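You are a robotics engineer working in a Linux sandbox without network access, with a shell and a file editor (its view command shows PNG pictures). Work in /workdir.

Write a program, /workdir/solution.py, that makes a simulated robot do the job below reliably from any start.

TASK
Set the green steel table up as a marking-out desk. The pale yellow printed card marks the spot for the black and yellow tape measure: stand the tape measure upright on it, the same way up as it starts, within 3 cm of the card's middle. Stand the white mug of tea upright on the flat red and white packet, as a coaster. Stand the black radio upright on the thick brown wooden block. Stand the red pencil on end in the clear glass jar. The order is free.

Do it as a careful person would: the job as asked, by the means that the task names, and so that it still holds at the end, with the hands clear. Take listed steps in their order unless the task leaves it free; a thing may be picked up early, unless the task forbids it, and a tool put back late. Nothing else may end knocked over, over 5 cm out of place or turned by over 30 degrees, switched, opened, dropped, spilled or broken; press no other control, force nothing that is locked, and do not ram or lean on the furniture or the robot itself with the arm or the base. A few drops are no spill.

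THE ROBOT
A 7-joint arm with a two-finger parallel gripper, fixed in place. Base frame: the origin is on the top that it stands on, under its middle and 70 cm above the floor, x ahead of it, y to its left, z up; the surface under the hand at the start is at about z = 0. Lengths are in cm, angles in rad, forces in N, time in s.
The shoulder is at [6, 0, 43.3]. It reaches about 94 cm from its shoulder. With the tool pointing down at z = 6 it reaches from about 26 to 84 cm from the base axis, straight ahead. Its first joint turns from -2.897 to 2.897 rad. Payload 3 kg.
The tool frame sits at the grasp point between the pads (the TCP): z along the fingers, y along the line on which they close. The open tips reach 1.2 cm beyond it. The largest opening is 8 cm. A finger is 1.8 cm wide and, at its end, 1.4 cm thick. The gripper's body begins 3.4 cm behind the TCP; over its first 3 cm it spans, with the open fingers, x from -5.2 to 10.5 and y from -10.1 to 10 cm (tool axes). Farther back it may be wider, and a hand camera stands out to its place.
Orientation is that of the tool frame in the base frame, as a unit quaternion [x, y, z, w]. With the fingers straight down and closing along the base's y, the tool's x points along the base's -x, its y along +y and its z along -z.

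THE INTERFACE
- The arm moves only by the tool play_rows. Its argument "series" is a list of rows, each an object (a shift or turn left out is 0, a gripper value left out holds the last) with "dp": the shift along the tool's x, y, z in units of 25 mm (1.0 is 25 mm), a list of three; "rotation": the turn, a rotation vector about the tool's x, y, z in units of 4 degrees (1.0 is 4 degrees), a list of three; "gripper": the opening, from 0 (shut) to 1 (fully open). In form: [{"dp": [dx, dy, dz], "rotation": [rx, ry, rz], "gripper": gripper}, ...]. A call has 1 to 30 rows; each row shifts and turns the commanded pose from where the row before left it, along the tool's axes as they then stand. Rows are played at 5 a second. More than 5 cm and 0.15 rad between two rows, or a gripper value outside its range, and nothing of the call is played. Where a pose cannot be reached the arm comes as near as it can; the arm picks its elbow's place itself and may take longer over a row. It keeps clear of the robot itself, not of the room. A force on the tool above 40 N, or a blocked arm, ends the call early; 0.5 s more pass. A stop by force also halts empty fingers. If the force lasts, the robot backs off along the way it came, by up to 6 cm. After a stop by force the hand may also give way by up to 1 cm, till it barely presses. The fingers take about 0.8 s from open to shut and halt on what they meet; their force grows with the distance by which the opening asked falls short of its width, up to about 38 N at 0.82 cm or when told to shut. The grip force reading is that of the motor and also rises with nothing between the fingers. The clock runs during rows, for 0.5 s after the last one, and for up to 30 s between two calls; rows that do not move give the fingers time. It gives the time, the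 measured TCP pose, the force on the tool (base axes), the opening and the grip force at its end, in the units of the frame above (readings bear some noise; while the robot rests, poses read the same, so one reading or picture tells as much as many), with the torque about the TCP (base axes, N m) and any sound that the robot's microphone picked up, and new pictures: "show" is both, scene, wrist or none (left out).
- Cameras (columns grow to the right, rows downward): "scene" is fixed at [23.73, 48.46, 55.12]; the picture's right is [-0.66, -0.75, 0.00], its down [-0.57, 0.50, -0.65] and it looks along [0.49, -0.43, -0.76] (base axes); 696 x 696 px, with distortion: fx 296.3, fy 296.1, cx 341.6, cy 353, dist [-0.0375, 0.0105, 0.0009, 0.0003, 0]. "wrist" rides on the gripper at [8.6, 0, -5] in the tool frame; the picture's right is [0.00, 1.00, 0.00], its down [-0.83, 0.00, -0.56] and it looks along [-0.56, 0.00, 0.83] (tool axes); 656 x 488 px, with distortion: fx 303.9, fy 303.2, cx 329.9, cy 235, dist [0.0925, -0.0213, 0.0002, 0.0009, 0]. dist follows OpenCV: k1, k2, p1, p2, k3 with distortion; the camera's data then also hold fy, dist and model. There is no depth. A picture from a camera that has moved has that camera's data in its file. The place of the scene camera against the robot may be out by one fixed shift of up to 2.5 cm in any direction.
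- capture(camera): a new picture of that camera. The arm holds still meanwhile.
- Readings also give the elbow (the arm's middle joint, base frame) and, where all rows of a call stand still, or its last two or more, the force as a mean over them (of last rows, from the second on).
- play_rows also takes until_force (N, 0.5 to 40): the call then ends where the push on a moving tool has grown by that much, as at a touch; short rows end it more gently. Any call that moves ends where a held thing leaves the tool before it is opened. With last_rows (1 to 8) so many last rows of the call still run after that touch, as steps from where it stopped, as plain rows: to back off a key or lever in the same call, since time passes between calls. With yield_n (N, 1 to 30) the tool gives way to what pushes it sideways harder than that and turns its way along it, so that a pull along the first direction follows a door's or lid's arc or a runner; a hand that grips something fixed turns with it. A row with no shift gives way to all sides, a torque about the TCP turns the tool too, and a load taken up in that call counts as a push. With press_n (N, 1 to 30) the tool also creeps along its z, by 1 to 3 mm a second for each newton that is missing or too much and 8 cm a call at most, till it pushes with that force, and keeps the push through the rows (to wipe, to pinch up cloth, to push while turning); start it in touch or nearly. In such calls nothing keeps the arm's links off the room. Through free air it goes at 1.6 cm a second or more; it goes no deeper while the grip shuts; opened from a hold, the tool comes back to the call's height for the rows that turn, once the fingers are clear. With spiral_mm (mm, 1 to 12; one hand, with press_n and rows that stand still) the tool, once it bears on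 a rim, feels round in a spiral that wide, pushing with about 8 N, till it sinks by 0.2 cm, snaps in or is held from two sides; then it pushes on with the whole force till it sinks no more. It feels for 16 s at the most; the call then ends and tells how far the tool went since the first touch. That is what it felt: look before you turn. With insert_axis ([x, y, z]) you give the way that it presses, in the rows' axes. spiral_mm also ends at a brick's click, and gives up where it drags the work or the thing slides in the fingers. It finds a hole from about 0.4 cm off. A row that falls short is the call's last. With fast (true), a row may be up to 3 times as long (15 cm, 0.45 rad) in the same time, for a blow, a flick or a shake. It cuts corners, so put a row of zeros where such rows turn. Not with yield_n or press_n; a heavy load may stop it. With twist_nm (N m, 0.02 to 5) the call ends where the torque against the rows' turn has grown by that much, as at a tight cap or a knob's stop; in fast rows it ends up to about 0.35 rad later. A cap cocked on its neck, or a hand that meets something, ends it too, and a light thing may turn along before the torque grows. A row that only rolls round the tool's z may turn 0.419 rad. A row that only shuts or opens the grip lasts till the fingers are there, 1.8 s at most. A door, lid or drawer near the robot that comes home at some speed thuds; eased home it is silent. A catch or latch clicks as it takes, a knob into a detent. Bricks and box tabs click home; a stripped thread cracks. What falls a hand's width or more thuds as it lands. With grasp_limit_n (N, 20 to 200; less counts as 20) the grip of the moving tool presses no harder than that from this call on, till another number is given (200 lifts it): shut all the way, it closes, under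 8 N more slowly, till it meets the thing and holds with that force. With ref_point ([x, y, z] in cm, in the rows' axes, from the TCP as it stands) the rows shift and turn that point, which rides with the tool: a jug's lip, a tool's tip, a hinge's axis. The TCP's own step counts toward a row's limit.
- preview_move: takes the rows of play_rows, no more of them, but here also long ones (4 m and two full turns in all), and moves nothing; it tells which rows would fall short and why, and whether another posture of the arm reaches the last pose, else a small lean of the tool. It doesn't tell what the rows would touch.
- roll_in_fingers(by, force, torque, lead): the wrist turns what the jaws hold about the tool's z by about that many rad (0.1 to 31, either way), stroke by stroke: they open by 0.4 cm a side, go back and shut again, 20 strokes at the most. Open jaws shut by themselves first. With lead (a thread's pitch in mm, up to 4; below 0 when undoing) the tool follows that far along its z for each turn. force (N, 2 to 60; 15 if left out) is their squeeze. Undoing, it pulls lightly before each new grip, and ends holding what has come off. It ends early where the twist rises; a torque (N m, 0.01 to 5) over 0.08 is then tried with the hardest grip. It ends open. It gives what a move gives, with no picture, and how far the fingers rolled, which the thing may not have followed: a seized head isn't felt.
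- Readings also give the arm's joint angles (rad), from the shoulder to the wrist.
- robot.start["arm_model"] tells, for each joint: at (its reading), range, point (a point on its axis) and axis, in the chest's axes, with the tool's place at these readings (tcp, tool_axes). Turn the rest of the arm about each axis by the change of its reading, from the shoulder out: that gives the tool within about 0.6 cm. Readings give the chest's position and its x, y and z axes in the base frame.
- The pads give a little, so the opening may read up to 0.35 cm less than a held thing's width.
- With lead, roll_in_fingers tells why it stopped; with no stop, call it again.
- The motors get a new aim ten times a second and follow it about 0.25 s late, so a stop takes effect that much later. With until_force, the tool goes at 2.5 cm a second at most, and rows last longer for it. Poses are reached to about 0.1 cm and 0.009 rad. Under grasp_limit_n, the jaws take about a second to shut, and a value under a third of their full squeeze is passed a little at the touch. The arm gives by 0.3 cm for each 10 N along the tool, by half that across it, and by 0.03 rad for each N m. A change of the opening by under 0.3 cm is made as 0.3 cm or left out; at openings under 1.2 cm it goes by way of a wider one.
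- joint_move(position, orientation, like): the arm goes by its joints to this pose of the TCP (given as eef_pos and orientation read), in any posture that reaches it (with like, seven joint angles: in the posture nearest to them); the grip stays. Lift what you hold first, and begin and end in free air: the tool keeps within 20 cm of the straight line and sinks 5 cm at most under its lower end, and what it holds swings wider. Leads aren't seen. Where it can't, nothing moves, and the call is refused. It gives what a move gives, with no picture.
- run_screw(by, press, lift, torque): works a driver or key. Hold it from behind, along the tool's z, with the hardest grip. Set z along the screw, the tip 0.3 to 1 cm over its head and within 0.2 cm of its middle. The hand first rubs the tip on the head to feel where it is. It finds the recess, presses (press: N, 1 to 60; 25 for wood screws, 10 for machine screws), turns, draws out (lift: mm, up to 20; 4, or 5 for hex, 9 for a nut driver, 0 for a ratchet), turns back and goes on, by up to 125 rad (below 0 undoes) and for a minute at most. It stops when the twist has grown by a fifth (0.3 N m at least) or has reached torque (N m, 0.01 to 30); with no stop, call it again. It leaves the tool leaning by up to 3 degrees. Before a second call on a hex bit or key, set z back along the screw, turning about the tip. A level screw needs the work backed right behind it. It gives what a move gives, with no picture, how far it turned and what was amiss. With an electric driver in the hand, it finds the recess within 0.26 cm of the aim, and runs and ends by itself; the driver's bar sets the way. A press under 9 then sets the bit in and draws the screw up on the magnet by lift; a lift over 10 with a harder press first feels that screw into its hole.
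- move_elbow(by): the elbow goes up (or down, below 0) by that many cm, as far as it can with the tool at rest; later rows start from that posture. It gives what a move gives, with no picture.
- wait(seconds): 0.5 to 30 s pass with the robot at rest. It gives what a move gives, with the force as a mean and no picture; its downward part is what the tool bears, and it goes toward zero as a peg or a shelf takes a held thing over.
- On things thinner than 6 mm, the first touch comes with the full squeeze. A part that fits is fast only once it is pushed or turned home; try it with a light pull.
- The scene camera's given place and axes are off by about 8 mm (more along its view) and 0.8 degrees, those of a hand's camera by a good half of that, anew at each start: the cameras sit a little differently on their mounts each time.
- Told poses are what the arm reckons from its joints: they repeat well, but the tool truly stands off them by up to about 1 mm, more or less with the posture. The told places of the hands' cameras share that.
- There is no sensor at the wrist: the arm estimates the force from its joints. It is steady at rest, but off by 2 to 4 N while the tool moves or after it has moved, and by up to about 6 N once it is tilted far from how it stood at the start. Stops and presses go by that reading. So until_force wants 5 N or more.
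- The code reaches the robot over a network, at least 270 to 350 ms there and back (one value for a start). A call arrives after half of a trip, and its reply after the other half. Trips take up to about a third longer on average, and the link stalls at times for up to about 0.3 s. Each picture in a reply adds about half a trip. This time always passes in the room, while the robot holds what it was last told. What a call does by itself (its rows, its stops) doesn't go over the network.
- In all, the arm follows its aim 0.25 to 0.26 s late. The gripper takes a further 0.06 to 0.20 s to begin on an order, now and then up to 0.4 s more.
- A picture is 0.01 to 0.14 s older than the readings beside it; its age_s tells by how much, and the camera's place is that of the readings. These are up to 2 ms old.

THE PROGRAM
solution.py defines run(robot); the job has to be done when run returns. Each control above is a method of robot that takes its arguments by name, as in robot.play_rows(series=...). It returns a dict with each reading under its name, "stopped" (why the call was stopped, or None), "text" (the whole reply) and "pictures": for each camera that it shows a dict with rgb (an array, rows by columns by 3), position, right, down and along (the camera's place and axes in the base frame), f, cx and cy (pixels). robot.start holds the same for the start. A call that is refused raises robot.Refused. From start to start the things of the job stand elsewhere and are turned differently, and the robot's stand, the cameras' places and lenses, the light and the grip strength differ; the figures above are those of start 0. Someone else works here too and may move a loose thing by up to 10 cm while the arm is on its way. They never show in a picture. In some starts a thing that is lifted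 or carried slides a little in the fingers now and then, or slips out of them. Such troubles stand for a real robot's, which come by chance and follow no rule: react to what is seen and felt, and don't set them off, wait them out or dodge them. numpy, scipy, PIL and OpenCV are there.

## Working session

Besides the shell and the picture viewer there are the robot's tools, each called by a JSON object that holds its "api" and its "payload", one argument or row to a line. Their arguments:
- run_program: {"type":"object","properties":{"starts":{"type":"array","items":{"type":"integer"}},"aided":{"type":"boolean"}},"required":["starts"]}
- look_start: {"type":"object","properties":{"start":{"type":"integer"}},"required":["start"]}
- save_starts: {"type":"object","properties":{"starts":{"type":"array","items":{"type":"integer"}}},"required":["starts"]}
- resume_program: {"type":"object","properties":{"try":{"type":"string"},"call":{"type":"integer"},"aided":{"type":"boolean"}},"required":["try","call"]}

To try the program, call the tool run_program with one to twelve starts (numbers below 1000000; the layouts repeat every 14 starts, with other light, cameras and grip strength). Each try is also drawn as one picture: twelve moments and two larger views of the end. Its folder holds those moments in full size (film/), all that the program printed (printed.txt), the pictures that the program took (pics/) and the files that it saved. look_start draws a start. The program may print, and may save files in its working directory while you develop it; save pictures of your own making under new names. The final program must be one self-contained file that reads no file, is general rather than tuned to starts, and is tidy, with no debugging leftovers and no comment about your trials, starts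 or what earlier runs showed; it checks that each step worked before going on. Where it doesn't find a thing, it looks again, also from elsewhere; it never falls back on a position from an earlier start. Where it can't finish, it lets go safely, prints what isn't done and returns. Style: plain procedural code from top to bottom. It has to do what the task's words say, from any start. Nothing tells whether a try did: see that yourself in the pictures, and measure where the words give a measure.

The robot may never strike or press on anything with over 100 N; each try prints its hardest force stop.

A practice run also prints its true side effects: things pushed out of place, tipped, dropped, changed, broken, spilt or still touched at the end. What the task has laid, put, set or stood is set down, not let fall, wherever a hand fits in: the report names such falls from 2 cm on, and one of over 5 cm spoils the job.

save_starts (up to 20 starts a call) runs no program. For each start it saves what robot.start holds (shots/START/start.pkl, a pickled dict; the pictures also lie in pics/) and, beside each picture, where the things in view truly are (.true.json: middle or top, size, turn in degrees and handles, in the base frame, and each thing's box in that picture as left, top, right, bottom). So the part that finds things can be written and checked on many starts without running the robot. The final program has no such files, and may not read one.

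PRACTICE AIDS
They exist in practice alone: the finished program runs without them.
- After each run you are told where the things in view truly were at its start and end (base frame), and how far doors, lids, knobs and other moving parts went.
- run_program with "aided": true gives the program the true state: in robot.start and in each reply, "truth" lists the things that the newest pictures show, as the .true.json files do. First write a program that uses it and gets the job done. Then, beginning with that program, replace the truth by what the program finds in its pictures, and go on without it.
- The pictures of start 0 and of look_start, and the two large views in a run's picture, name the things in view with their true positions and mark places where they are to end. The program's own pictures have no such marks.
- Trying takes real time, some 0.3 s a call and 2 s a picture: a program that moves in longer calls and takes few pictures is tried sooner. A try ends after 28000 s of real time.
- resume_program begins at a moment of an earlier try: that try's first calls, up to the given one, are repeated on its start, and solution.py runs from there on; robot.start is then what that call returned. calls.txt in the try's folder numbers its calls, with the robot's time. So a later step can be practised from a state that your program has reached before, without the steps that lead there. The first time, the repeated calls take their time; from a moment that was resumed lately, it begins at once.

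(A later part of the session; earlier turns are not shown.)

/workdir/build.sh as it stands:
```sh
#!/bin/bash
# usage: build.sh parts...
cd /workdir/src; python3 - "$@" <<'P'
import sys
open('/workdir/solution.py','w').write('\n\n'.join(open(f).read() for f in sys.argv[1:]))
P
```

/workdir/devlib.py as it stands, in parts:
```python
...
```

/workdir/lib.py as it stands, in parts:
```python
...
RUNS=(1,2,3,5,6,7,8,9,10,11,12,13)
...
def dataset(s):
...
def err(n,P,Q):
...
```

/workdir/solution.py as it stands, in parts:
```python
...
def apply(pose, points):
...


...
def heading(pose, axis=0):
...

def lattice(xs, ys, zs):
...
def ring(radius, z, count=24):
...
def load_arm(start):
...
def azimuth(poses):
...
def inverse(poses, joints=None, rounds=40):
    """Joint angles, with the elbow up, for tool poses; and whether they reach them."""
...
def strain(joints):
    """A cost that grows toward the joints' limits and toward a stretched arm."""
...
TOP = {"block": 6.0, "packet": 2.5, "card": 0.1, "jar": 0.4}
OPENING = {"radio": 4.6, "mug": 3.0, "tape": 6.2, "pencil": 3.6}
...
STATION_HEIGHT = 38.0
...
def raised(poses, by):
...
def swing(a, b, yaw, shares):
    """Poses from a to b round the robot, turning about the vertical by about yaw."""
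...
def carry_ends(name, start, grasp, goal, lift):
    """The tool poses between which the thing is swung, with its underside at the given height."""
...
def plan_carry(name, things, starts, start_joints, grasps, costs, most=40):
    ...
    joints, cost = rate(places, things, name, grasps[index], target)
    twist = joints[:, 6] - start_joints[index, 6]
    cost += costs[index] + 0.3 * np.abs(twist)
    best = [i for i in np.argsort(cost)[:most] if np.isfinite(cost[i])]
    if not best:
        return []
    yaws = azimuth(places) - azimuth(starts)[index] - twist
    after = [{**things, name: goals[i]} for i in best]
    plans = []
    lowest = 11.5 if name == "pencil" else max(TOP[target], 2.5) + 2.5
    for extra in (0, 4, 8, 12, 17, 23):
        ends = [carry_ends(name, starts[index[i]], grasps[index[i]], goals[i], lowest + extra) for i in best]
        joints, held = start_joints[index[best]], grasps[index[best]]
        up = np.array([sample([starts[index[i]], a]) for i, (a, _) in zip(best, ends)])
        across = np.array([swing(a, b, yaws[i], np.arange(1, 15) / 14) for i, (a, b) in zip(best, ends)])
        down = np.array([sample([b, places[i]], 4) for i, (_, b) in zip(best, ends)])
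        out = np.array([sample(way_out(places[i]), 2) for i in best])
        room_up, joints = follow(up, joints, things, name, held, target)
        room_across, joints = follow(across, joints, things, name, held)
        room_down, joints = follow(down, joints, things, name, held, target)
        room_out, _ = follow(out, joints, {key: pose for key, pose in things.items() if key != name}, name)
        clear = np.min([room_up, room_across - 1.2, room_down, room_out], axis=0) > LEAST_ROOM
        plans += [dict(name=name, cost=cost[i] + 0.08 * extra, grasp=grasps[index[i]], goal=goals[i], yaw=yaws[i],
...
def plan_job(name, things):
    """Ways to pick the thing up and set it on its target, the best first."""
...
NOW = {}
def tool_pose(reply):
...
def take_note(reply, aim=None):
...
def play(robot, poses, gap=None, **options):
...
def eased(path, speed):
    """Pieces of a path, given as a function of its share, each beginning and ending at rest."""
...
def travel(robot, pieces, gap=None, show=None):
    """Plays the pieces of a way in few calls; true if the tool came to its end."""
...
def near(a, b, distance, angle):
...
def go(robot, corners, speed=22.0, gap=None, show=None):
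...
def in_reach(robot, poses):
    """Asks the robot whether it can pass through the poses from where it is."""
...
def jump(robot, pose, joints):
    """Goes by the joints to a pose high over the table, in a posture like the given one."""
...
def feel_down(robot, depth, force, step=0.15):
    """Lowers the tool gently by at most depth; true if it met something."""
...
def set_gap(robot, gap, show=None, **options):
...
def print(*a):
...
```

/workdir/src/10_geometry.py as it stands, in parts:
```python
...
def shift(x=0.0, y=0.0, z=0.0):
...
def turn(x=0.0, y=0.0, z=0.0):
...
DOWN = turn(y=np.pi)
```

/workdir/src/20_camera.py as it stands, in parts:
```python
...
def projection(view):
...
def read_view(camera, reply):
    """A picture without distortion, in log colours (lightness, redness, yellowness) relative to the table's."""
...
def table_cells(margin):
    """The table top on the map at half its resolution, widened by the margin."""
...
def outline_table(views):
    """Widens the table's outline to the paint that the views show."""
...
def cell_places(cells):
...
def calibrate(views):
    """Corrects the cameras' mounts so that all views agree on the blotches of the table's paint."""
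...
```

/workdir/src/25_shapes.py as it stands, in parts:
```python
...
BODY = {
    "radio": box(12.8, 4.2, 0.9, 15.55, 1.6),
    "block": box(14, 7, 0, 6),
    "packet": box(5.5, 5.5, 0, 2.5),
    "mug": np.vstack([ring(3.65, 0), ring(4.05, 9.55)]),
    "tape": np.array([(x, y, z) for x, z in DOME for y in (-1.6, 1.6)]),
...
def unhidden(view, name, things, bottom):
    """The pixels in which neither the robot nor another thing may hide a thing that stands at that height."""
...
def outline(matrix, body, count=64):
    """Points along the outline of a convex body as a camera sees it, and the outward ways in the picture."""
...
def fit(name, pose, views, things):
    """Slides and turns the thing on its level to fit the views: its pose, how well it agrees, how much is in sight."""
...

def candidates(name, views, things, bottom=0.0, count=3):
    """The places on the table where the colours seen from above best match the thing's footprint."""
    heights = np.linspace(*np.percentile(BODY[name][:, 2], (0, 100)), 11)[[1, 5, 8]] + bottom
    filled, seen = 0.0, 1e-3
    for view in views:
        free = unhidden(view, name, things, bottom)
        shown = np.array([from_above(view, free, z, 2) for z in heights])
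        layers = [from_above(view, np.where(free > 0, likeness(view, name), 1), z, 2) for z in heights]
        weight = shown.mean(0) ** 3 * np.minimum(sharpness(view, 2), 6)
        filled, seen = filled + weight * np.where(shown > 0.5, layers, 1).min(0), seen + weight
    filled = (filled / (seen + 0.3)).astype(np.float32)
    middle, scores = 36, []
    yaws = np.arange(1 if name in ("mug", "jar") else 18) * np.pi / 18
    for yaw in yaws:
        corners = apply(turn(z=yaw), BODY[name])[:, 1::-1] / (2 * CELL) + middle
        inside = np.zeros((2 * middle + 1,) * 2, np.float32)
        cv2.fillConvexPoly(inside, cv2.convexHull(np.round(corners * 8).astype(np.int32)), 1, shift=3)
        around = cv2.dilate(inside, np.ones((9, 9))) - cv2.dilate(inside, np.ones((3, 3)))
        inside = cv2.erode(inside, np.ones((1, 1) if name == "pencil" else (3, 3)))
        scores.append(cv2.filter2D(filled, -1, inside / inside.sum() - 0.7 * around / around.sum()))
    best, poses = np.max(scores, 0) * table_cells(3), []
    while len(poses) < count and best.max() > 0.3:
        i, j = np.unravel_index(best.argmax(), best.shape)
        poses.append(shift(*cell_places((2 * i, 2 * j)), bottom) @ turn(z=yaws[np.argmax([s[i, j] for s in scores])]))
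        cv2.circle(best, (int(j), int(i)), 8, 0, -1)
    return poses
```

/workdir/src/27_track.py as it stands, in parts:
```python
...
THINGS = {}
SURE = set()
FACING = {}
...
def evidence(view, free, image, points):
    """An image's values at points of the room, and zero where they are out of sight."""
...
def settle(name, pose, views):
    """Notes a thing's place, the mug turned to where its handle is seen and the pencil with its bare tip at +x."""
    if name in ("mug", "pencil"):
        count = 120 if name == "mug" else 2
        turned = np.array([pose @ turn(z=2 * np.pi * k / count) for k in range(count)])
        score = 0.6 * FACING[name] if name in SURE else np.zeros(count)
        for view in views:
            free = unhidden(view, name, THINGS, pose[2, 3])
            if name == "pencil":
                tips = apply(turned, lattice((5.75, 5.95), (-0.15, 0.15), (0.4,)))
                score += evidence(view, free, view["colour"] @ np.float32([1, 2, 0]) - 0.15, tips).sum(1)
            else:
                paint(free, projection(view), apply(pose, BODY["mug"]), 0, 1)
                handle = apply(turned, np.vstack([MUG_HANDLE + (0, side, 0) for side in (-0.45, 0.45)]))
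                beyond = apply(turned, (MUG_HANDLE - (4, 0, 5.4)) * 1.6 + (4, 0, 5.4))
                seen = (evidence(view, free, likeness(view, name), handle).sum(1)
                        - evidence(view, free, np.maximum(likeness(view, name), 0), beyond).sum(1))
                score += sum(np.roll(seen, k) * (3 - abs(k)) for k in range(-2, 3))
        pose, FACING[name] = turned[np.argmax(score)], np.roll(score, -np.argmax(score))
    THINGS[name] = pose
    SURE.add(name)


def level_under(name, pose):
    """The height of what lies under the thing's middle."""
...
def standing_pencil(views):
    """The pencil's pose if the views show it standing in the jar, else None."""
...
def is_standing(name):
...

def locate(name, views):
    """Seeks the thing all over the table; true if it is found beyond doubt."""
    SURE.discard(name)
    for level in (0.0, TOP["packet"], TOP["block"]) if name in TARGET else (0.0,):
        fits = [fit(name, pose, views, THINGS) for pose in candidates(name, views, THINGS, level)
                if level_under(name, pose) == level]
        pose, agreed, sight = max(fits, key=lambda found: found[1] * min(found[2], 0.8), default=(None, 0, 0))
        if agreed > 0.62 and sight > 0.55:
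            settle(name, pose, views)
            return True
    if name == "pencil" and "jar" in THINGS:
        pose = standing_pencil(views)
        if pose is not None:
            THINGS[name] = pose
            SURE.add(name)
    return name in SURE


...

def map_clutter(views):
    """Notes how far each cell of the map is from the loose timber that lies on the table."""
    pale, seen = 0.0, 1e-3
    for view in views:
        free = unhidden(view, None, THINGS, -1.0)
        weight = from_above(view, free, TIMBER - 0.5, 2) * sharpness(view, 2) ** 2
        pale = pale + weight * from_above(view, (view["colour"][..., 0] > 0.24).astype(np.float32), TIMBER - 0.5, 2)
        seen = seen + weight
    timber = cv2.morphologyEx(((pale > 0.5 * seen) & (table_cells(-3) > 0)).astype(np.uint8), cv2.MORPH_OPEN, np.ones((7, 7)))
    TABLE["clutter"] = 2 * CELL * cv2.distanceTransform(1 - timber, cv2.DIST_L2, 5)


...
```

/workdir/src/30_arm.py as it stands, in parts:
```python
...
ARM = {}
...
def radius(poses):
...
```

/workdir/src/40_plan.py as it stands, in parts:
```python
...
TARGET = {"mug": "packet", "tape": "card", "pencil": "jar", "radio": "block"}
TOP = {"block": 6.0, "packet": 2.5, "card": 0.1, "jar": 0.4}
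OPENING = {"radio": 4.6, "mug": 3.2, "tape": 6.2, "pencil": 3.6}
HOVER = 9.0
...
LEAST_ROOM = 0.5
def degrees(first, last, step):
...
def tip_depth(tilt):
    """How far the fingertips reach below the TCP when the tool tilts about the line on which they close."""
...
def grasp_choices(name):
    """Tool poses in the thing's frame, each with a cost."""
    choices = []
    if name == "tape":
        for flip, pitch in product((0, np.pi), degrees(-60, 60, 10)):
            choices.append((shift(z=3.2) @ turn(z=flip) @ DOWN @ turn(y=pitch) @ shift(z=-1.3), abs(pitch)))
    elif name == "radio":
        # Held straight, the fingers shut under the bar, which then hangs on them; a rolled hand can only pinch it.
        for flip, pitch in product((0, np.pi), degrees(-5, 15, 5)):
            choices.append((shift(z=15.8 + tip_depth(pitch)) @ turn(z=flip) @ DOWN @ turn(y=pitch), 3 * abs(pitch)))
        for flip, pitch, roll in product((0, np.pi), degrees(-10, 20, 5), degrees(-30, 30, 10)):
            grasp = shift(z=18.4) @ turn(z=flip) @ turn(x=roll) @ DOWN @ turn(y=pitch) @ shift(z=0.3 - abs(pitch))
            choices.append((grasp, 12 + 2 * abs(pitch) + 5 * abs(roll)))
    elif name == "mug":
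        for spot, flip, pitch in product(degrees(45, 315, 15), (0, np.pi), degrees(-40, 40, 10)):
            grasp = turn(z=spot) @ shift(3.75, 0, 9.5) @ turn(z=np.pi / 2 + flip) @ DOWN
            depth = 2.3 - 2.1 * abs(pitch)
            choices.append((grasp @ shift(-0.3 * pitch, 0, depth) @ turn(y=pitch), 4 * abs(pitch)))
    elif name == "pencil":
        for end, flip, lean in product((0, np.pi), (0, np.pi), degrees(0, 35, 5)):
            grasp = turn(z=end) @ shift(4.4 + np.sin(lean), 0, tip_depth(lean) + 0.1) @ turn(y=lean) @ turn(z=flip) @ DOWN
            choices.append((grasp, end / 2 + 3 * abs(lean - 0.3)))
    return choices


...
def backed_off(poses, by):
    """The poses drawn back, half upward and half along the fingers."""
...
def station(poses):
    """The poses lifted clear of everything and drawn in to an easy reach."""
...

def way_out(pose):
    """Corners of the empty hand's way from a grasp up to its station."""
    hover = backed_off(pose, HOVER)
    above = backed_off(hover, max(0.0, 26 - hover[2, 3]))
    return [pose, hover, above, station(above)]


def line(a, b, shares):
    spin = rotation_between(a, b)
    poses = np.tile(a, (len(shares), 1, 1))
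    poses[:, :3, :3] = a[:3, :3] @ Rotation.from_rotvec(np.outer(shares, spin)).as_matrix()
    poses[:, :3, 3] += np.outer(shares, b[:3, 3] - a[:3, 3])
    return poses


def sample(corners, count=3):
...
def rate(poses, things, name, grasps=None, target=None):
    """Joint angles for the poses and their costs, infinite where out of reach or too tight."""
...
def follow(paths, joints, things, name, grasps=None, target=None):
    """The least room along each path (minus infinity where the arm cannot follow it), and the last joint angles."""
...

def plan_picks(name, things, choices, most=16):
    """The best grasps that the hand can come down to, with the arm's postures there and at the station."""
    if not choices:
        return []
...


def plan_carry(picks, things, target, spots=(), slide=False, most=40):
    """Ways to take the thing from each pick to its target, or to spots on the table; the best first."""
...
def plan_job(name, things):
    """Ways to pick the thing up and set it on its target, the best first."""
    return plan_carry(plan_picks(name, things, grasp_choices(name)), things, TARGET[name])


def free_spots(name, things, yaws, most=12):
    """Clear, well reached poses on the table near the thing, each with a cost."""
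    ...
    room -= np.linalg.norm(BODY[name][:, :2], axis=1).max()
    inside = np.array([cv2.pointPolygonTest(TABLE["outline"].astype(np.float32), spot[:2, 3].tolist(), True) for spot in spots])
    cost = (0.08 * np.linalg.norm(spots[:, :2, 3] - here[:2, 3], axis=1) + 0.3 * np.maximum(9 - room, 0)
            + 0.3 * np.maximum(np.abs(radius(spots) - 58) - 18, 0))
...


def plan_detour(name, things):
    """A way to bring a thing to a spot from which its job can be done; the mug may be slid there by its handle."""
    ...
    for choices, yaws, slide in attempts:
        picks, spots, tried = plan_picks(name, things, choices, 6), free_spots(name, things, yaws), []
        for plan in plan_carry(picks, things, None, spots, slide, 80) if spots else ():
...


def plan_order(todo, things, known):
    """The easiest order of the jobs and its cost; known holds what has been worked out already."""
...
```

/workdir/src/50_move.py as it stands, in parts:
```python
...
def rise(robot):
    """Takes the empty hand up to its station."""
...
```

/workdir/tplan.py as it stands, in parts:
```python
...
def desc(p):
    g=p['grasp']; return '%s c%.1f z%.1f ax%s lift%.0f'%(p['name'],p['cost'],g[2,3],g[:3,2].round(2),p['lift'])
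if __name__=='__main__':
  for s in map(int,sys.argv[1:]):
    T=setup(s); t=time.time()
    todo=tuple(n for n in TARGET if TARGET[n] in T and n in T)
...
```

```bash
cd /workdir && python3 - <<'E'
s=open('src/40_plan.py').read()
a=s.index("        # Held straight"); b=s.index('    elif name == "mug":\n        for spot')
s=s[:a]+'''        # Where there is room the fingers shut under the bar, which then hangs on them; else they pinch it.
        for along, flip, pitch, roll in product((0, -1.5, 1.5), (0, np.pi), degrees(-5, 10, 5), degrees(-15, 15, 5)):
            depth = 2.6 - tip_depth(pitch) - 2.4 * abs(roll)
            grasp = shift(along, 0, 18.4) @ turn(z=flip) @ turn(x=roll) @ shift(z=-depth) @ DOWN @ turn(y=pitch)
            choices.append((grasp, abs(along) + 3 * abs(pitch) + 14 * abs(roll)))
        for flip, pitch, roll in product((0, np.pi), degrees(-10, 20, 5), degrees(-30, 30, 10)):
            grasp = shift(z=18.4) @ turn(z=flip) @ turn(x=roll) @ DOWN @ turn(y=pitch) @ shift(z=0.3 - abs(pitch))
            choices.append((grasp, 16 + 2 * abs(pitch) + 5 * abs(roll)))
'''+s[b:]
s=s.replace('"radio": 4.6','"radio": 3.6')
a=s.index("def way_out"); b=s.index("def line(")
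s=s[:a]+'''def way_out(pose):
    """Corners of the empty hand's way from a grasp up to its station."""
    corners = [pose, backed_off(pose, 4.2)]
    for height in (pose[2, 3] + HOVER, 27.0):
        step = max(0.0, height - corners[-1][2, 3])
        corner = backed_off(corners[-1], step)
        inward = 0.4 * step * np.clip((radius(corner) - 70) / 8, 0, 1) * (corner[2, 3] > 18)
        corner[:2, 3] -= inward * (corner[:2, 3] - ARM["shoulder"][:2]) / radius(corner)
        corners.append(corner)
    return corners + [station(corners[-1])]


'''+s[b:]
a=s.index("def plan_picks"); b=s.index("def plan_carry")
s=s[:a]+'''def plan_picks(name, things, choices, batch=16):
    """Yields the grasps that the hand can come down to, the best first, with the arm's postures."""
    if choices:
        grasps, costs = (np.array(column) for column in zip(*choices))
        starts = things[name] @ grasps
        joints, cost = rate(starts, things, name)
        order = [i for i in np.argsort(cost + costs) if np.isfinite(cost[i])]
        for best in (order[k:k + batch] for k in range(0, len(order), batch)):
            room, high = follow(np.array([sample(way_out(starts[i]), 2) for i in best]), joints[best], things, name)
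            yield [dict(name=name, grasp=grasps[i], start=starts[i], joints=joints[i], posture=posture, cost=cost[i] + costs[i])
                   for i, free, posture in zip(best, room, high) if free > LEAST_ROOM]


'''+s[b:]
s=s.replace('''    return plan_carry(plan_picks(name, things, grasp_choices(name)), things, TARGET[name])
''','''    plans = []
    for picks in plan_picks(name, things, grasp_choices(name)):
        if plans and picks and plans[0]["cost"] < picks[0]["cost"] + 2:
            break
        plans = sorted(plans + plan_carry(picks, things, TARGET[name]), key=lambda plan: plan["cost"])
    return plans
''')
s=s.replace("picks, spots, tried = plan_picks(name, things, choices, 6), free_spots(name, things, yaws), []","picks = next(filter(None, plan_picks(name, things, choices, 8)), [])\n        spots, tried = free_spots(name, things, yaws), []")
s=s.replace('''    inside = np.array([cv2.pointPolygonTest(TABLE["outline"].astype(np.float32), spot[:2, 3].tolist(), True) for spot in spots])
''','''    edge = cv2.boxPoints(cv2.minAreaRect(TABLE["outline"].astype(np.float32)))
    inside = np.array([cv2.pointPolygonTest(edge, spot[:2, 3].tolist(), True) for spot in spots])
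''')
open('src/40_plan.py','w').write(s)
E
sed -i "s/g\[2,3\],g\[:3,2\].round(2),p\['lift'\])/g[2,3],g[:3,2].round(2),p['lift'])+(' x%.1f off%s'%(g[0,3],(p['goal']-T0['block'])[:2,3]) if p['name']=='radio' else '')/; s/T=setup(s); t=time.time()/T=setup(s); T0=dict(T); t=time.time()/" tplan.py
export OMP_NUM_THREADS=1; python3 tplan.py 0 3 4 > o1.txt 2>&1 & python3 tplan.py 5 12 13  > o2.txt 2>&1; wait; cat o1.txt o2.txt
```

```text
0 18s cost 5.8: pencil c2.8 z1.3 ax[-0.  0. -1.] lift12 | mug c0.0 z7.2 ax[ 0.  0. -1.] lift5 | tape c0.5 z4.5 ax[-0.17  0.   -0.98] lift5 | radio c2.5 z17.3 ax[ 0.09  0.09 -0.99] lift8 x0.0 off[0. 0.] | 
3 39s cost 7.8: tape c0.7 z4.5 ax[ 0.17  0.   -0.98] lift5 | pencil c2.4 z1.5 ax[-0.26  0.   -0.97] lift12 | mug c0.0 z7.2 ax[-0.  0. -1.] lift5 | radio c4.7 z17.3 ax[ 0.09 -0.09 -0.99] lift20 x-0.0 off[0. 0.] | 
4 18s cost 43.1: tape c0.1 z4.5 ax[ 0.  0. -1.] lift5 | radio c0.7 z17.0 ax[-0.  0. -1.] lift8 x0.0 off[0. 0.] | pencil c2.2 z1.5 ax[-0.26  0.   -0.97] lift12 | DETOUR mug c5.4 z6.2 ax[-0.64  0.   -0.77] lift0 [-16.   4.] mug c0.0 z7.2 ax[-0.  0. -1.] lift5 | 
5 29s cost 9.3: tape c0.1 z4.5 ax[-0.  0. -1.] lift5 | pencil c2.3 z1.5 ax[-0.26  0.   -0.97] lift12 | mug c1.7 z7.6 ax[-0.12  0.12 -0.98] lift5 | radio c5.3 z17.5 ax[ 0.09  0.17 -0.98] lift8 x0.0 off[ 0.  -1.5] | 
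12 25s cost 9.6: mug c0.0 z7.2 ax[ 0. -0. -1.] lift5 | tape c0.0 z4.5 ax[ 0.  0. -1.] lift5 | pencil c2.8 z1.4 ax[-0.09  0.   -1.  ] lift12 | radio c6.8 z17.6 ax[ 0.17  0.17 -0.97] lift8 x-1.5 off[0. 0.] | 
13 20s cost 8.9: mug c3.9 z8.3 ax[-0.35  0.35 -0.87] lift5 | tape c0.0 z4.5 ax[ 0.  0. -1.] lift5 | pencil c2.6 z1.5 ax[-0.26  0.   -0.97] lift12 | radio c2.3 z17.1 ax[-0.09  0.   -1.  ] lift8 x0.0 off[0. 0.] | 
```

```bash
cd /workdir && python3 - <<'E'
s=open('src/27_track.py').read()
s=s.replace("score = 0.6 * FACING[name] if name in SURE else np.zeros(count)","score = 0.6 * FACING.get(name, np.zeros(count))")
a=s.index("def locate("); b=s.index("def map_clutter")
s=s[:a]+'''def locate(name, views, within=None):
    """Seeks the thing all over the table, or within that distance of its last place; true if it is found."""
    SURE.discard(name)
    pose = standing_pencil(views) if name == "pencil" and "jar" in THINGS else None
    if pose is not None:
        THINGS[name] = pose
        SURE.add(name)
        return True
    for level in (0.0, TOP["packet"], TOP["block"]) if name in TARGET else (0.0,):
        fits = [fit(name, pose, views, THINGS) for pose in candidates(name, views, THINGS, level, within)
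                if level_under(name, pose) == level]
        pose, agreed, sight = max(fits, key=lambda found: found[1] * min(found[2], 0.8), default=(None, 0, 0))
        if agreed > 0.62 and sight > 0.55:
            FACING.pop(name, None)
            settle(name, pose, views)
            return True
    return False


def track(name, views, closely=True):
    """Checks the thing against new views and seeks it nearby if it has gone; true if they show where it is."""
    if name not in THINGS or is_standing(name):
        return closely and locate(name, views)
    pose, agreed, sight = fit(name, THINGS[name], views, THINGS)
    if sight < (0.25 if closely else 0.5):
        return False
    if agreed < 0.52:
        return locate(name, views, 18.0)
    if closely or not near(pose, THINGS[name], 0.8, 0.3):
        settle(name, pose, views)
    SURE.add(name)
    return True


def unchanged(before, but=None):
    return all(name in before and near(before[name], pose, 1.2, 0.25) for name, pose in THINGS.items() if name != but)


def in_place(name):
    """Whether the thing, where it was last seen, stands well on its target."""
    if name not in THINGS or TARGET[name] not in THINGS:
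        return False
    local = np.linalg.inv(THINGS[TARGET[name]]) @ THINGS[name]
    if name == "pencil":
        return is_standing(name) and np.linalg.norm(local[:2, 3]) < 3.2
    if abs(local[2, 3] - TOP[TARGET[name]]) > 0.5:
        return False
    if name == "radio":
        return (np.abs(apply(local, lattice((-11, 11), (-3.3, 3.3), (0,)))[:, :2]) < (14, 7)).all()
    return np.linalg.norm(local[:2, 3]) < 2.2


'''+s[b:]
open('src/27_track.py','w').write(s)
s=open('src/25_shapes.py').read()
s=s.replace("def candidates(name, views, things, bottom=0.0, count=3):","def candidates(name, views, things, bottom, within=None, count=4):")
s=s.replace('''    best, poses = np.max(scores, 0) * table_cells(3), []
''','''    best, poses = np.max(scores, 0) * table_cells(3), []
    if within:
        places = cell_places(2 * np.moveaxis(np.indices(best.shape), 0, 2))
        best *= np.linalg.norm(places - things[name][:2, 3], axis=2) < within
''')
open('src/25_shapes.py','w').write(s)
E
cat > src/60_look.py <<'E'
# ---------------------------------------------------------------------------
# Looking round
# ---------------------------------------------------------------------------

def take_views(robot, show="both"):
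    play(robot, [NOW["aim"]], show=show)
    views = {camera: read_view(camera, NOW["reply"]) for camera in NOW["reply"].get("pictures") or ()}
    NOW["view"] = views.get("wrist", NOW.get("view"))
    return list(views.values())


def look(robot, focus, show="both", held=None):
    """Takes pictures and follows all things in them, the one in focus closely; gives the views."""
    views = take_views(robot, show)
    for name in [name for name in THINGS if name not in (focus, held)]:
        track(name, views, closely=False)
    if focus:
        track(focus, views)
    return views


def sight_from(tool, name, things):
    """The share of the thing's outline that the hand camera would show with the tool at this pose."""
    last = NOW["view"]
    view = dict(last, pose=tool @ np.linalg.inv(last["tool"]) @ last["pose"])
    points, _ = outline(projection(view), apply(things[name], BODY[name]))
    free = unhidden(view, name, things, things[name][2, 3])
    return evidence(view, free, free, points[None]).sum() / 64 if len(points) else 0.0


def lookouts(name, place, count):
    """Poses high over the table from which the hand camera would see the thing at that place, from different sides."""
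    poses = np.array([shift(*place[:2, 3]) @ turn(z=azimuth(place) + yaw) @ shift(-back) @ DOWN @ turn(y=0.2)
                      for yaw, back in product(degrees(-120, 120, 30), (3, 20))])
    poses = station(poses)
    joints, reached = inverse(poses)
    eyes = apply(poses, [(8.6, 0, -5)])[:, 0]
    cost = (strain(joints) + np.linalg.norm(eyes - place[:3, 3], axis=1) / 15
            + 0.2 * np.abs(joints - NOW["reply"]["joint angles"]).max(1)
            - 5 * np.array([sight_from(pose, name, {**THINGS, name: place}) for pose in poses]))
    chosen = []
    for i in np.argsort(cost):
        if reached[i] and len(chosen) < count and all(np.linalg.norm(eyes[i] - eyes[k]) > 16 for k in chosen):
            chosen.append(i)
    return [(poses[i], joints[i]) for i in chosen]


def on_table(point, margin):
    return cv2.pointPolygonTest(TABLE["outline"].astype(np.float32), [float(value) for value in point[:2]], True) > margin


def find(robot, name):
    """Makes sure where a thing is: looks at its last place from several sides, then all over the table."""
    last = THINGS.get(name, shift(55))
    spots = [shift(*spot) for spot in lattice(np.arange(5, 100, 27), np.arange(-81, 82, 27), (0,))
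             if on_table(spot, -8) and 22 < radius(shift(*spot)) < 98]
    spots.sort(key=lambda spot: np.linalg.norm(spot[:2, 3] - last[:2, 3]))
    views = []
    for place, count in [(last, 3)] * (name in THINGS) + [(spot, 1) for spot in spots]:
        for pose, joints in lookouts(name, place, count) if name not in SURE else ():
            if name not in SURE and rise(robot) and jump(robot, pose, joints):
                views = views[-3:] + look(robot, name, "wrist" if views else "both")
                if name not in SURE:
                    locate(name, views)
    return name in SURE


def survey(robot):
    """Sweeps the hand camera over the table, corrects the cameras' mounts, and finds the things and the clutter."""
    TABLE["outline"] = NOW["tool"][:2, 3] + ring(18, 0, 8)[:, :2]
    views = []
    for camera in ("wrist", "scene"):
        views.append(read_view(camera, robot.start))
        outline_table(views)
    NOW["view"] = views[0]
    go(robot, [raised(NOW["aim"], max(0.0, STATION_HEIGHT - NOW["aim"][2, 3]))], gap=8.0)
    bearings = [shift(*ARM["shoulder"][:2]) @ turn(z=angle) for angle in degrees(-72, 96, 24)]
    for count in range(len(bearings)):
        ahead = [k for k, bearing in enumerate(bearings) if any(on_table(point, -6) for point in apply(bearing, lattice((45, 60, 75), (0,), (0,))))]
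        if not ahead:
            break
        side = 1 if count % 2 else -1
        pose = bearings.pop(ahead[0]) @ shift(42, 0, 48) @ turn(z=0.5 * side) @ DOWN @ turn(y=0.17 + 0.13 * side)
        if jump(robot, pose, inverse(pose[None])[0][0]):
            views += take_views(robot, "both" if count == 0 or len(ahead) == 1 else "wrist")
            outline_table(views)
    calibrate(views)
    outline_table(views)
    for name in BODY:
        locate(name, views)
    for name in BODY:
        find(robot, name)
    map_clutter(views)
E
cat > src/70_job.py <<'E'
# ---------------------------------------------------------------------------
# The jobs
# ---------------------------------------------------------------------------

HELD_GAP = {"mug": (0.25, 1.9), "tape": (2.6, 3.7), "pencil": (0.6, 1.6), "radio": (0.6, 1.6)}
MOST_TRIES = 6
BALKED = []


def whole_way(plan):
    """Poses from over the thing to its goal, few enough for one preview."""
    up, over = carry_ends(plan["name"], plan["start"], plan["grasp"], plan["goal"], plan["lift"])
    return [*way_out(plan["start"])[-2::-1], up, *swing(up, over, plan["yaw"], np.arange(1, 13) / 12), plan["place"]]


def choose_plan(robot, plans):
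    """Takes the hand to the station of the best plan that the robot can follow, and gives that plan."""
    for _ in range(6):
        plans = [plan for plan in plans if not any(near(plan["start"], pose, 0.5, 0.05) for pose in BALKED)]
        if not plans or not rise(robot):
            break
        if jump(robot, way_out(plans[0]["start"])[-1], plans[0]["posture"]):
            for plan in [plan for plan in plans if plan["grasp"] is plans[0]["grasp"]][:3]:
                if in_reach(robot, whole_way(plan)):
                    return plan
        BALKED.append(plans[0]["start"])
    return None


def pick_up(robot, plan):
    """Comes down on the thing, watching whether it stays where it was, and grips it; true if it is in the fingers."""
    name, before = plan["name"], dict(THINGS)
    arrived = go(robot, way_out(plan["start"])[3:1:-1], gap=OPENING[name])
    for corner in (1, 0, None):
        if not arrived:
            BALKED.append(plan["start"])
            return False
        look(robot, name, "both" if corner == 1 else "wrist")
        if name not in SURE or not unchanged(before):
            return False
        if corner is not None:
            pose = way_out(THINGS[name] @ plan["grasp"])[corner]
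            arrived = go(robot, [raised(pose, 0.8 if name == "pencil" else 0.0)], 8, until_force=12)
    if name == "pencil" and feel_down(robot, 1.5, 6):
        go(robot, [raised(NOW["tool"], 0.15)])
    NOW["unladen"] = NOW["reply"]["contact_force"][2]
    gap = set_gap(robot, 0.0)
    if gap < HELD_GAP[name][1] and (gap > HELD_GAP[name][0] or name == "radio"):
        return True
    set_gap(robot, OPENING[name])
    SURE.discard(name)
    return False


def still_held(robot, plan):
    """Whether the thing is still in the hand; shut fingers may bear the radio, which weight or sight then shows."""
    name = plan["name"]
    pose = NOW["tool"] @ np.linalg.inv(plan["grasp"])
    held = NOW["reply"]["finger_gap"] > HELD_GAP[name][0] or name == "radio" and (
        NOW["unladen"] - NOW["reply"]["contact_force"][2] > 6 or fit(name, pose, take_views(robot, "wrist"), {})[1] > 0.5)
    if held:
        THINGS[name] = pose
    return held


def carry(robot, plan, trusting):
    """Takes the held thing to its goal, checking the target on the way; true once it rests there."""
    name, target, grasp, before = plan["name"], plan["target"], plan["grasp"], dict(THINGS)
    up, over = carry_ends(name, NOW["aim"], grasp, plan["goal"], plan["lift"])
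    if not (go(robot, [up], 5) and still_held(robot, plan)):
        return False
    shares = np.linspace(0, 1, 13)
    in_sight = [share for share, pose in zip(shares, swing(up, over, plan["yaw"], shares)) if target and
                sight_from(pose, target, {**THINGS, name: pose @ np.linalg.inv(grasp)}) > 0.5]
    stops = sorted({0.0, 1.0, *in_sight[-1:]})
    for begin, end in zip(stops, stops[1:]):
        pieces = eased(lambda shares: swing(up, over, plan["yaw"], begin + shares * (end - begin)), 12 if plan["lift"] else 4)
        if not (travel(robot, pieces) and still_held(robot, plan)):
            return False
        look(robot, target, held=name)
        if not unchanged(before, name) or target and target not in SURE and not trusting:
            return False
    if not plan["lift"]:
        return True
    offset = shift(*(THINGS[target] - before[target])[:3, 3]) if target else np.eye(4)
    place = offset @ plan["place"]
    if not go(robot, [offset @ over, raised(place, 2.5)], 8, until_force=8):
        return False
    if not (feel_down(robot, 3.8, 7) and still_held(robot, plan)):
        SURE.discard(target)
        return False
    if name == "radio" and NOW["aim"][2, 3] > place[2, 3]:
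        feel_down(robot, NOW["aim"][2, 3] - place[2, 3] + 0.1, 10)
    look(robot, target, held=name)
    return not target or near(before[target], THINGS[target], 1.5, 0.25) and (target in SURE or trusting)


def let_go(robot, plan):
    """Opens the fingers round a thing that rests on something."""
    name = plan["name"]
    if name == "radio":
        set_gap(robot, 1.9)
        go(robot, [raised(NOW["aim"], np.clip(plan["place"][2, 3] - NOW["aim"][2, 3], 0, 0.8))], 5)
    set_gap(robot, OPENING[name])
    go(robot, way_out(NOW["aim"])[1:2], 6, until_force=12)


def do_job(robot, name, tries):
    """One try at a job: it ends with an empty hand, and with a look at where the thing now is."""
    target = TARGET[name]
    if not (find(robot, target) and find(robot, name)) or in_place(name):
        return
    plan = choose_plan(robot, plan_job(name, THINGS)) or choose_plan(robot, plan_detour(name, THINGS))
    if plan is None or not pick_up(robot, plan):
        return
    origin, rests = THINGS[name], carry(robot, plan, tries > 2)
    for again in range(4):
        if rests or not still_held(robot, plan):
            break
        here = [dict(plan, start=NOW["aim"], joints=np.array(NOW["reply"]["joint angles"]), cost=0.0)]
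        plans = plan_carry(here, THINGS, target) if again < 2 and plan["target"] in SURE else []
        plans = plans or plan_carry(here, THINGS, None, [(origin, 0.0), *free_spots(name, {**THINGS, name: origin}, (0.0,))],
                                    not plan["lift"])
        if plans:
            plan = plans[0]
            rests = carry(robot, plan, tries > 2)
    if rests or still_held(robot, plan):
        while not rests and NOW["aim"][2, 3] > 1.5:
            rests = feel_down(robot, 4.5, 7)
        let_go(robot, plan)
        THINGS[name] = plan["goal"]
    elif is_standing(name) or THINGS[name][2, 3] > 0.5:
        THINGS[name] = shift(*THINGS[name][:2, 3]) @ turn(z=heading(origin))
    FACING.pop(name, None)
    SURE.clear()
    find(robot, name)


def run(robot):
    load_arm(robot.start)
    take_note(robot.start, tool_pose(robot.start))
    survey(robot)
    tries = dict.fromkeys(TARGET, 0)
    while True:
        todo = tuple(name for name in TARGET if name in THINGS and TARGET[name] in THINGS and tries[name] < MOST_TRIES)
        if all(in_place(name) for name in todo):
            todo = tuple(name for name in todo if find(robot, TARGET[name]) and find(robot, name))
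        todo = tuple(name for name in todo if not in_place(name))
        if not todo:
            break
        name = min(plan_order(todo, THINGS, {})[1], key=lambda name: tries[name] // 3)
        tries[name] += 1
        do_job(robot, name, tries[name])
    rise(robot)
    for name, target in TARGET.items():
        if not (name in SURE and in_place(name)):
            print(f"Not done: the {name} is not seen standing in its place at the {target}.")
E
cat > src/dev_log.py <<'E'
import pickle as _pk, time as _time, builtins as _b, traceback as _tb
_out=open('dev.txt','w')
def dprint(*a):
    _b.print(*a,file=_out,flush=True)
class _Log:
    def __init__(s, robot):
        s.r=robot; s.Refused=robot.Refused; s.start=robot.start; s.log=[('start',{},dict(robot.start))]; s.n=0
    def __getattr__(s,name):
        def call(**kw):
            s.n+=1
            try: r=getattr(s.r,name)(**kw)
            except s.Refused as e:
                dprint('   #%d'%s.n,name,'REFUSED',str(e)[:200]); raise
            c=dict(r)
            if c.get('pictures'): c['pictures']={k:dict({a:b for a,b in p.items() if a!='rgb'},png=cv2.imencode('.png',p['rgb'])[1]) for k,p in c['pictures'].items()}
            c['things']=dict(THINGS); c['n']=s.n
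            s.log.append((name,kw,c))
            if 'eef_pos' in r:
                extra=[l for l in r['text'].split('\n') if l.split(':')[0] not in('t','eef_pos','orientation','contact_force','torque','finger_gap','grip_force','joint angles','elbow','chest position','chest axes','mean force',"joints allow a turn about the tool's z of")]
                dprint('   #%d'%s.n,name[:5],len(kw.get('series',[])),kw.get('show',''),'t%.0f'%r['t'],r['eef_pos'],'F',r['contact_force'],'gap',r['finger_gap'],'q',np.round(r['joint angles'],1).tolist(),*( [r['stopped'].split('; the comm')[0]] if r['stopped'] else []),*[e[:160] for e in extra if not r['stopped'] or r['stopped'] not in e])
            elif name=='preview_move' and 'every row' not in r['text']: dprint('   #%d'%s.n,name,r['text'][:300])
            return r
        return call
def _p(P): return '(%.1f %.1f %.1f y%.0f)'%(*P[:3,3],np.degrees(heading(P)))
def _trace(fname,fmt):
    f=globals()[fname]
    def g(*a,**k):
        r=f(*a,**k); t=fmt(r,*a,**k)
        if t: dprint(t)
        return r
    globals()[fname]=g
_last={}
def _fit(r,name,*a): _last[name]=r
_trace('fit',_fit)
_trace('track',lambda r,name,views,closely=True: ('  track %s %s q%.2f s%.2f %s'%(name,r,*_last[name][1:],_p(THINGS[name]))) if name in THINGS and name in _last and (closely or name not in SURE and _last[name][2]>=.5) else None)
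_trace('locate',lambda r,name,*a: '  LOCATE %s %s %s'%(name,r,_p(THINGS[name]) if r else ''))
_trace('choose_plan',lambda p,*a: 'PLAN '+('NONE of %d'%len(a[1]) if p is None else '%s->%s c%.1f g%s ax%s lift%.0f place%s'%(p['name'],p['target'],p['cost'],p['grasp'][:3,3].round(1),p['grasp'][:3,2].round(2),p['lift'],_p(p['place']))))
_trace('pick_up',lambda r,robot,p: 'PICK %s %s'%(p['name'],r))
_trace('carry',lambda r,robot,p,t: 'CARRY %s->%s %s dz %.2f'%(p['name'],p['target'],r,NOW['tool'][2,3]-p['place'][2,3]))
_trace('still_held',lambda r,robot,p: None if r else 'LOST '+p['name'])
_trace('calibrate',lambda r,v: 'MOUNT %d %s'%(len(v),(np.r_[MOUNT['wrist'],MOUNT['scene']]*np.repeat([1,57.3,1,57.3],3)).round(2).tolist()))
_trace('do_job',lambda r,robot,name,tries: 'JOB %s try %d in_place %s cpu %.0f'%(name,tries,in_place(name),_time.process_time()))
_run=run
def run(robot):
    L=_Log(robot)
    try: _run(L)
    except Exception: dprint(_tb.format_exc()); raise
    finally: _pk.dump(L.log,open('log.pkl','wb')); _pk.dump((MOUNT,TABLE,THINGS),open('state.pkl','wb'))
E
cat > mk.sh <<'E'
#!/bin/bash
cd /workdir/src; P=$(ls [0-8]*.py); [ "$1" = final ] || P="$P dev_log.py"; ../build.sh $P; python3 -m pyflakes ../solution.py 2>/dev/null; python3 -c "import ast;ast.parse(open('../solution.py').read())"; wc -l ../solution.py
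E
chmod +x mk.sh; ./mk.sh
cat > t19.py <<'E'
# false-alarm test of tracking on the recorded views
from lib import *
from collections import Counter
C=Counter()
for s in RUNS:
    D=dataset(s)
    for k in sorted({d['k'] for d in D}):
        ds=[d for d in D if d['k']==k]; T=ds[0]['T']; V=[d['view'] for d in ds]
        if 'pencil' in ds[0]['bad'] or k<5: continue
        held=[n for n in TARGET if ds[0]['gap']<3.3 and T[n][2,3]>.3 and np.linalg.norm(T[n][:2,3]-ds[0]['tool'][:2,3])<9]
        for n in T:
            if n in held or n in ds[0]['bad']: continue
            P,q,sight=fit(n,T[n],V,T); e=err(n,P,T[n])[0]
            if sight>.25:
                C[n]+=1
                if q<.55 or e>.8: print(s,k,n,'q%.2f sight %.2f err %.1f'%(q,sight,e),'held',held,len(V),end=' | ')
    print()
print(C)
E
python3 t19.py
```

```text
1413 ../solution.py
1 10 radio q0.35 sight 0.41 err 1.8 held ['mug'] 1 | 1 11 radio q0.25 sight 0.34 err 1.5 held ['mug'] 1 | 1 12 radio q0.19 sight 0.27 err 1.7 held ['mug'] 1 | 1 13 radio q0.51 sight 0.34 err 1.4 held ['mug'] 1 | 1 20 card q0.40 sight 0.66 err 0.1 held ['tape'] 1 | 1 21 card q0.34 sight 0.64 err 0.1 held [] 1 | 1 22 card q0.53 sight 0.77 err 0.1 held [] 1 | 1 36 mug q0.70 sight 0.48 err 1.2 held ['pencil'] 1 | 
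2 8 card q0.22 sight 0.62 err 2.2 held [] 1 | 2 9 card q0.19 sight 0.78 err 2.1 held [] 1 | 2 20 mug q0.32 sight 0.38 err 0.1 held ['tape'] 1 | 2 21 mug q0.29 sight 0.27 err 2.0 held ['tape'] 1 | 2 23 mug q0.35 sight 0.41 err 0.4 held [] 1 | 2 27 radio q0.92 sight 0.38 err 1.2 held [] 1 | 2 33 mug q0.62 sight 0.33 err 2.4 held [] 1 | 2 35 jar q0.02 sight 0.80 err 2.9 held [] 1 | 2 37 mug q0.54 sight 0.66 err 0.1 held ['pencil'] 1 | 
3 10 jar q0.51 sight 0.83 err 0.2 held ['mug'] 1 | 3 15 jar q0.36 sight 1.00 err 0.3 held [] 2 | 3 20 mug q0.76 sight 0.39 err 3.6 held [] 1 | 3 26 mug q0.65 sight 0.34 err 1.5 held ['radio'] 1 | 3 31 mug q0.50 sight 0.36 err 2.4 held [] 1 | 3 33 mug q0.56 sight 0.47 err 3.9 held [] 1 | 3 35 packet q0.61 sight 0.41 err 2.1 held [] 1 | 3 35 jar q0.42 sight 0.38 err 0.2 held [] 1 | 3 37 radio q0.91 sight 0.38 err 1.4 held ['pencil'] 1 | 
5 10 radio q0.80 sight 0.34 err 4.0 held [] 1 | 5 11 radio q0.53 sight 0.36 err 1.2 held [] 1 | 5 19 jar q0.42 sight 0.34 err 2.0 held ['tape'] 1 | 5 20 card q0.53 sight 0.59 err 0.1 held [] 1 | 5 21 block q0.14 sight 0.30 err 0.1 held [] 1 | 5 22 card q0.35 sight 0.44 err 0.1 held [] 1 | 5 23 card q0.46 sight 0.28 err 0.1 held [] 1 | 
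6 22 card q0.48 sight 0.64 err 0.1 held [] 1 | 6 33 card q0.52 sight 0.69 err 0.1 held [] 1 | 6 34 card q0.51 sight 0.52 err 0.1 held [] 1 | 6 37 mug q0.53 sight 0.66 err 0.2 held ['pencil'] 1 | 
7 9 radio q1.00 sight 0.64 err 0.8 held ['mug'] 2 | 7 22 card q0.51 sight 0.83 err 0.1 held [] 1 | 7 22 mug q0.51 sight 0.42 err 1.2 held [] 1 | 7 31 block q0.00 sight 0.31 err 0.1 held [] 1 | 
8 14 mug q0.87 sight 0.30 err 1.1 held [] 1 | 8 21 card q0.36 sight 0.64 err 0.1 held [] 1 | 8 26 radio q0.75 sight 0.33 err 1.2 held [] 1 | 
9 23 tape q0.79 sight 1.00 err 0.8 held [] 1 | 9 24 tape q0.82 sight 0.61 err 1.1 held [] 1 | 9 31 card q0.54 sight 0.73 err 0.1 held [] 1 | 9 32 mug q0.77 sight 0.41 err 0.8 held [] 1 | 9 34 packet q0.99 sight 0.33 err 1.5 held [] 1 | 9 36 mug q0.40 sight 0.38 err 1.0 held ['pencil'] 1 | 9 36 radio q0.78 sight 0.48 err 1.6 held ['pencil'] 1 | 
10 5 block q0.04 sight 0.33 err 0.3 held [] 1 | 10 7 jar q0.44 sight 0.92 err 0.1 held [] 1 | 10 8 jar q0.48 sight 1.00 err 0.1 held [] 1 | 10 10 block q0.01 sight 0.27 err 0.0 held [] 1 | 10 11 block q0.45 sight 0.44 err 0.2 held [] 1 | 10 30 block q0.33 sight 0.52 err 0.4 held [] 1 | 10 31 jar q0.38 sight 0.47 err 0.2 held [] 1 | 10 33 jar q0.19 sight 0.48 err 0.3 held [] 1 | 10 34 radio q0.77 sight 0.38 err 1.2 held ['pencil'] 1 | 10 34 block q0.48 sight 0.59 err 0.3 held ['pencil'] 1 | 
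11 13 card q0.42 sight 0.64 err 0.1 held [] 1 | 11 14 card q0.50 sight 0.86 err 0.1 held [] 1 | 11 15 card q0.42 sight 1.45 err 0.0 held [] 2 | 11 16 tape q0.48 sight 0.64 err 0.1 held [] 1 | 11 16 card q0.21 sight 0.55 err 0.1 held [] 1 | 11 17 tape q0.54 sight 0.41 err 0.1 held [] 1 | 11 17 card q0.09 sight 0.34 err 0.2 held [] 1 | 11 18 tape q0.53 sight 0.41 err 0.1 held [] 1 | 11 18 card q0.23 sight 0.47 err 0.1 held [] 1 | 11 19 card q0.41 sight 0.73 err 0.1 held ['radio'] 1 | 11 28 card q0.16 sight 0.34 err 0.1 held ['pencil'] 1 | 
12 21 card q0.46 sight 0.66 err 0.0 held [] 1 | 
13 10 mug q0.52 sight 1.00 err 0.6 held [] 1 | 
Counter({'pencil': 154, 'packet': 149, 'card': 137, 'tape': 119, 'jar': 116, 'mug': 90, 'radio': 84, 'block': 62})
```

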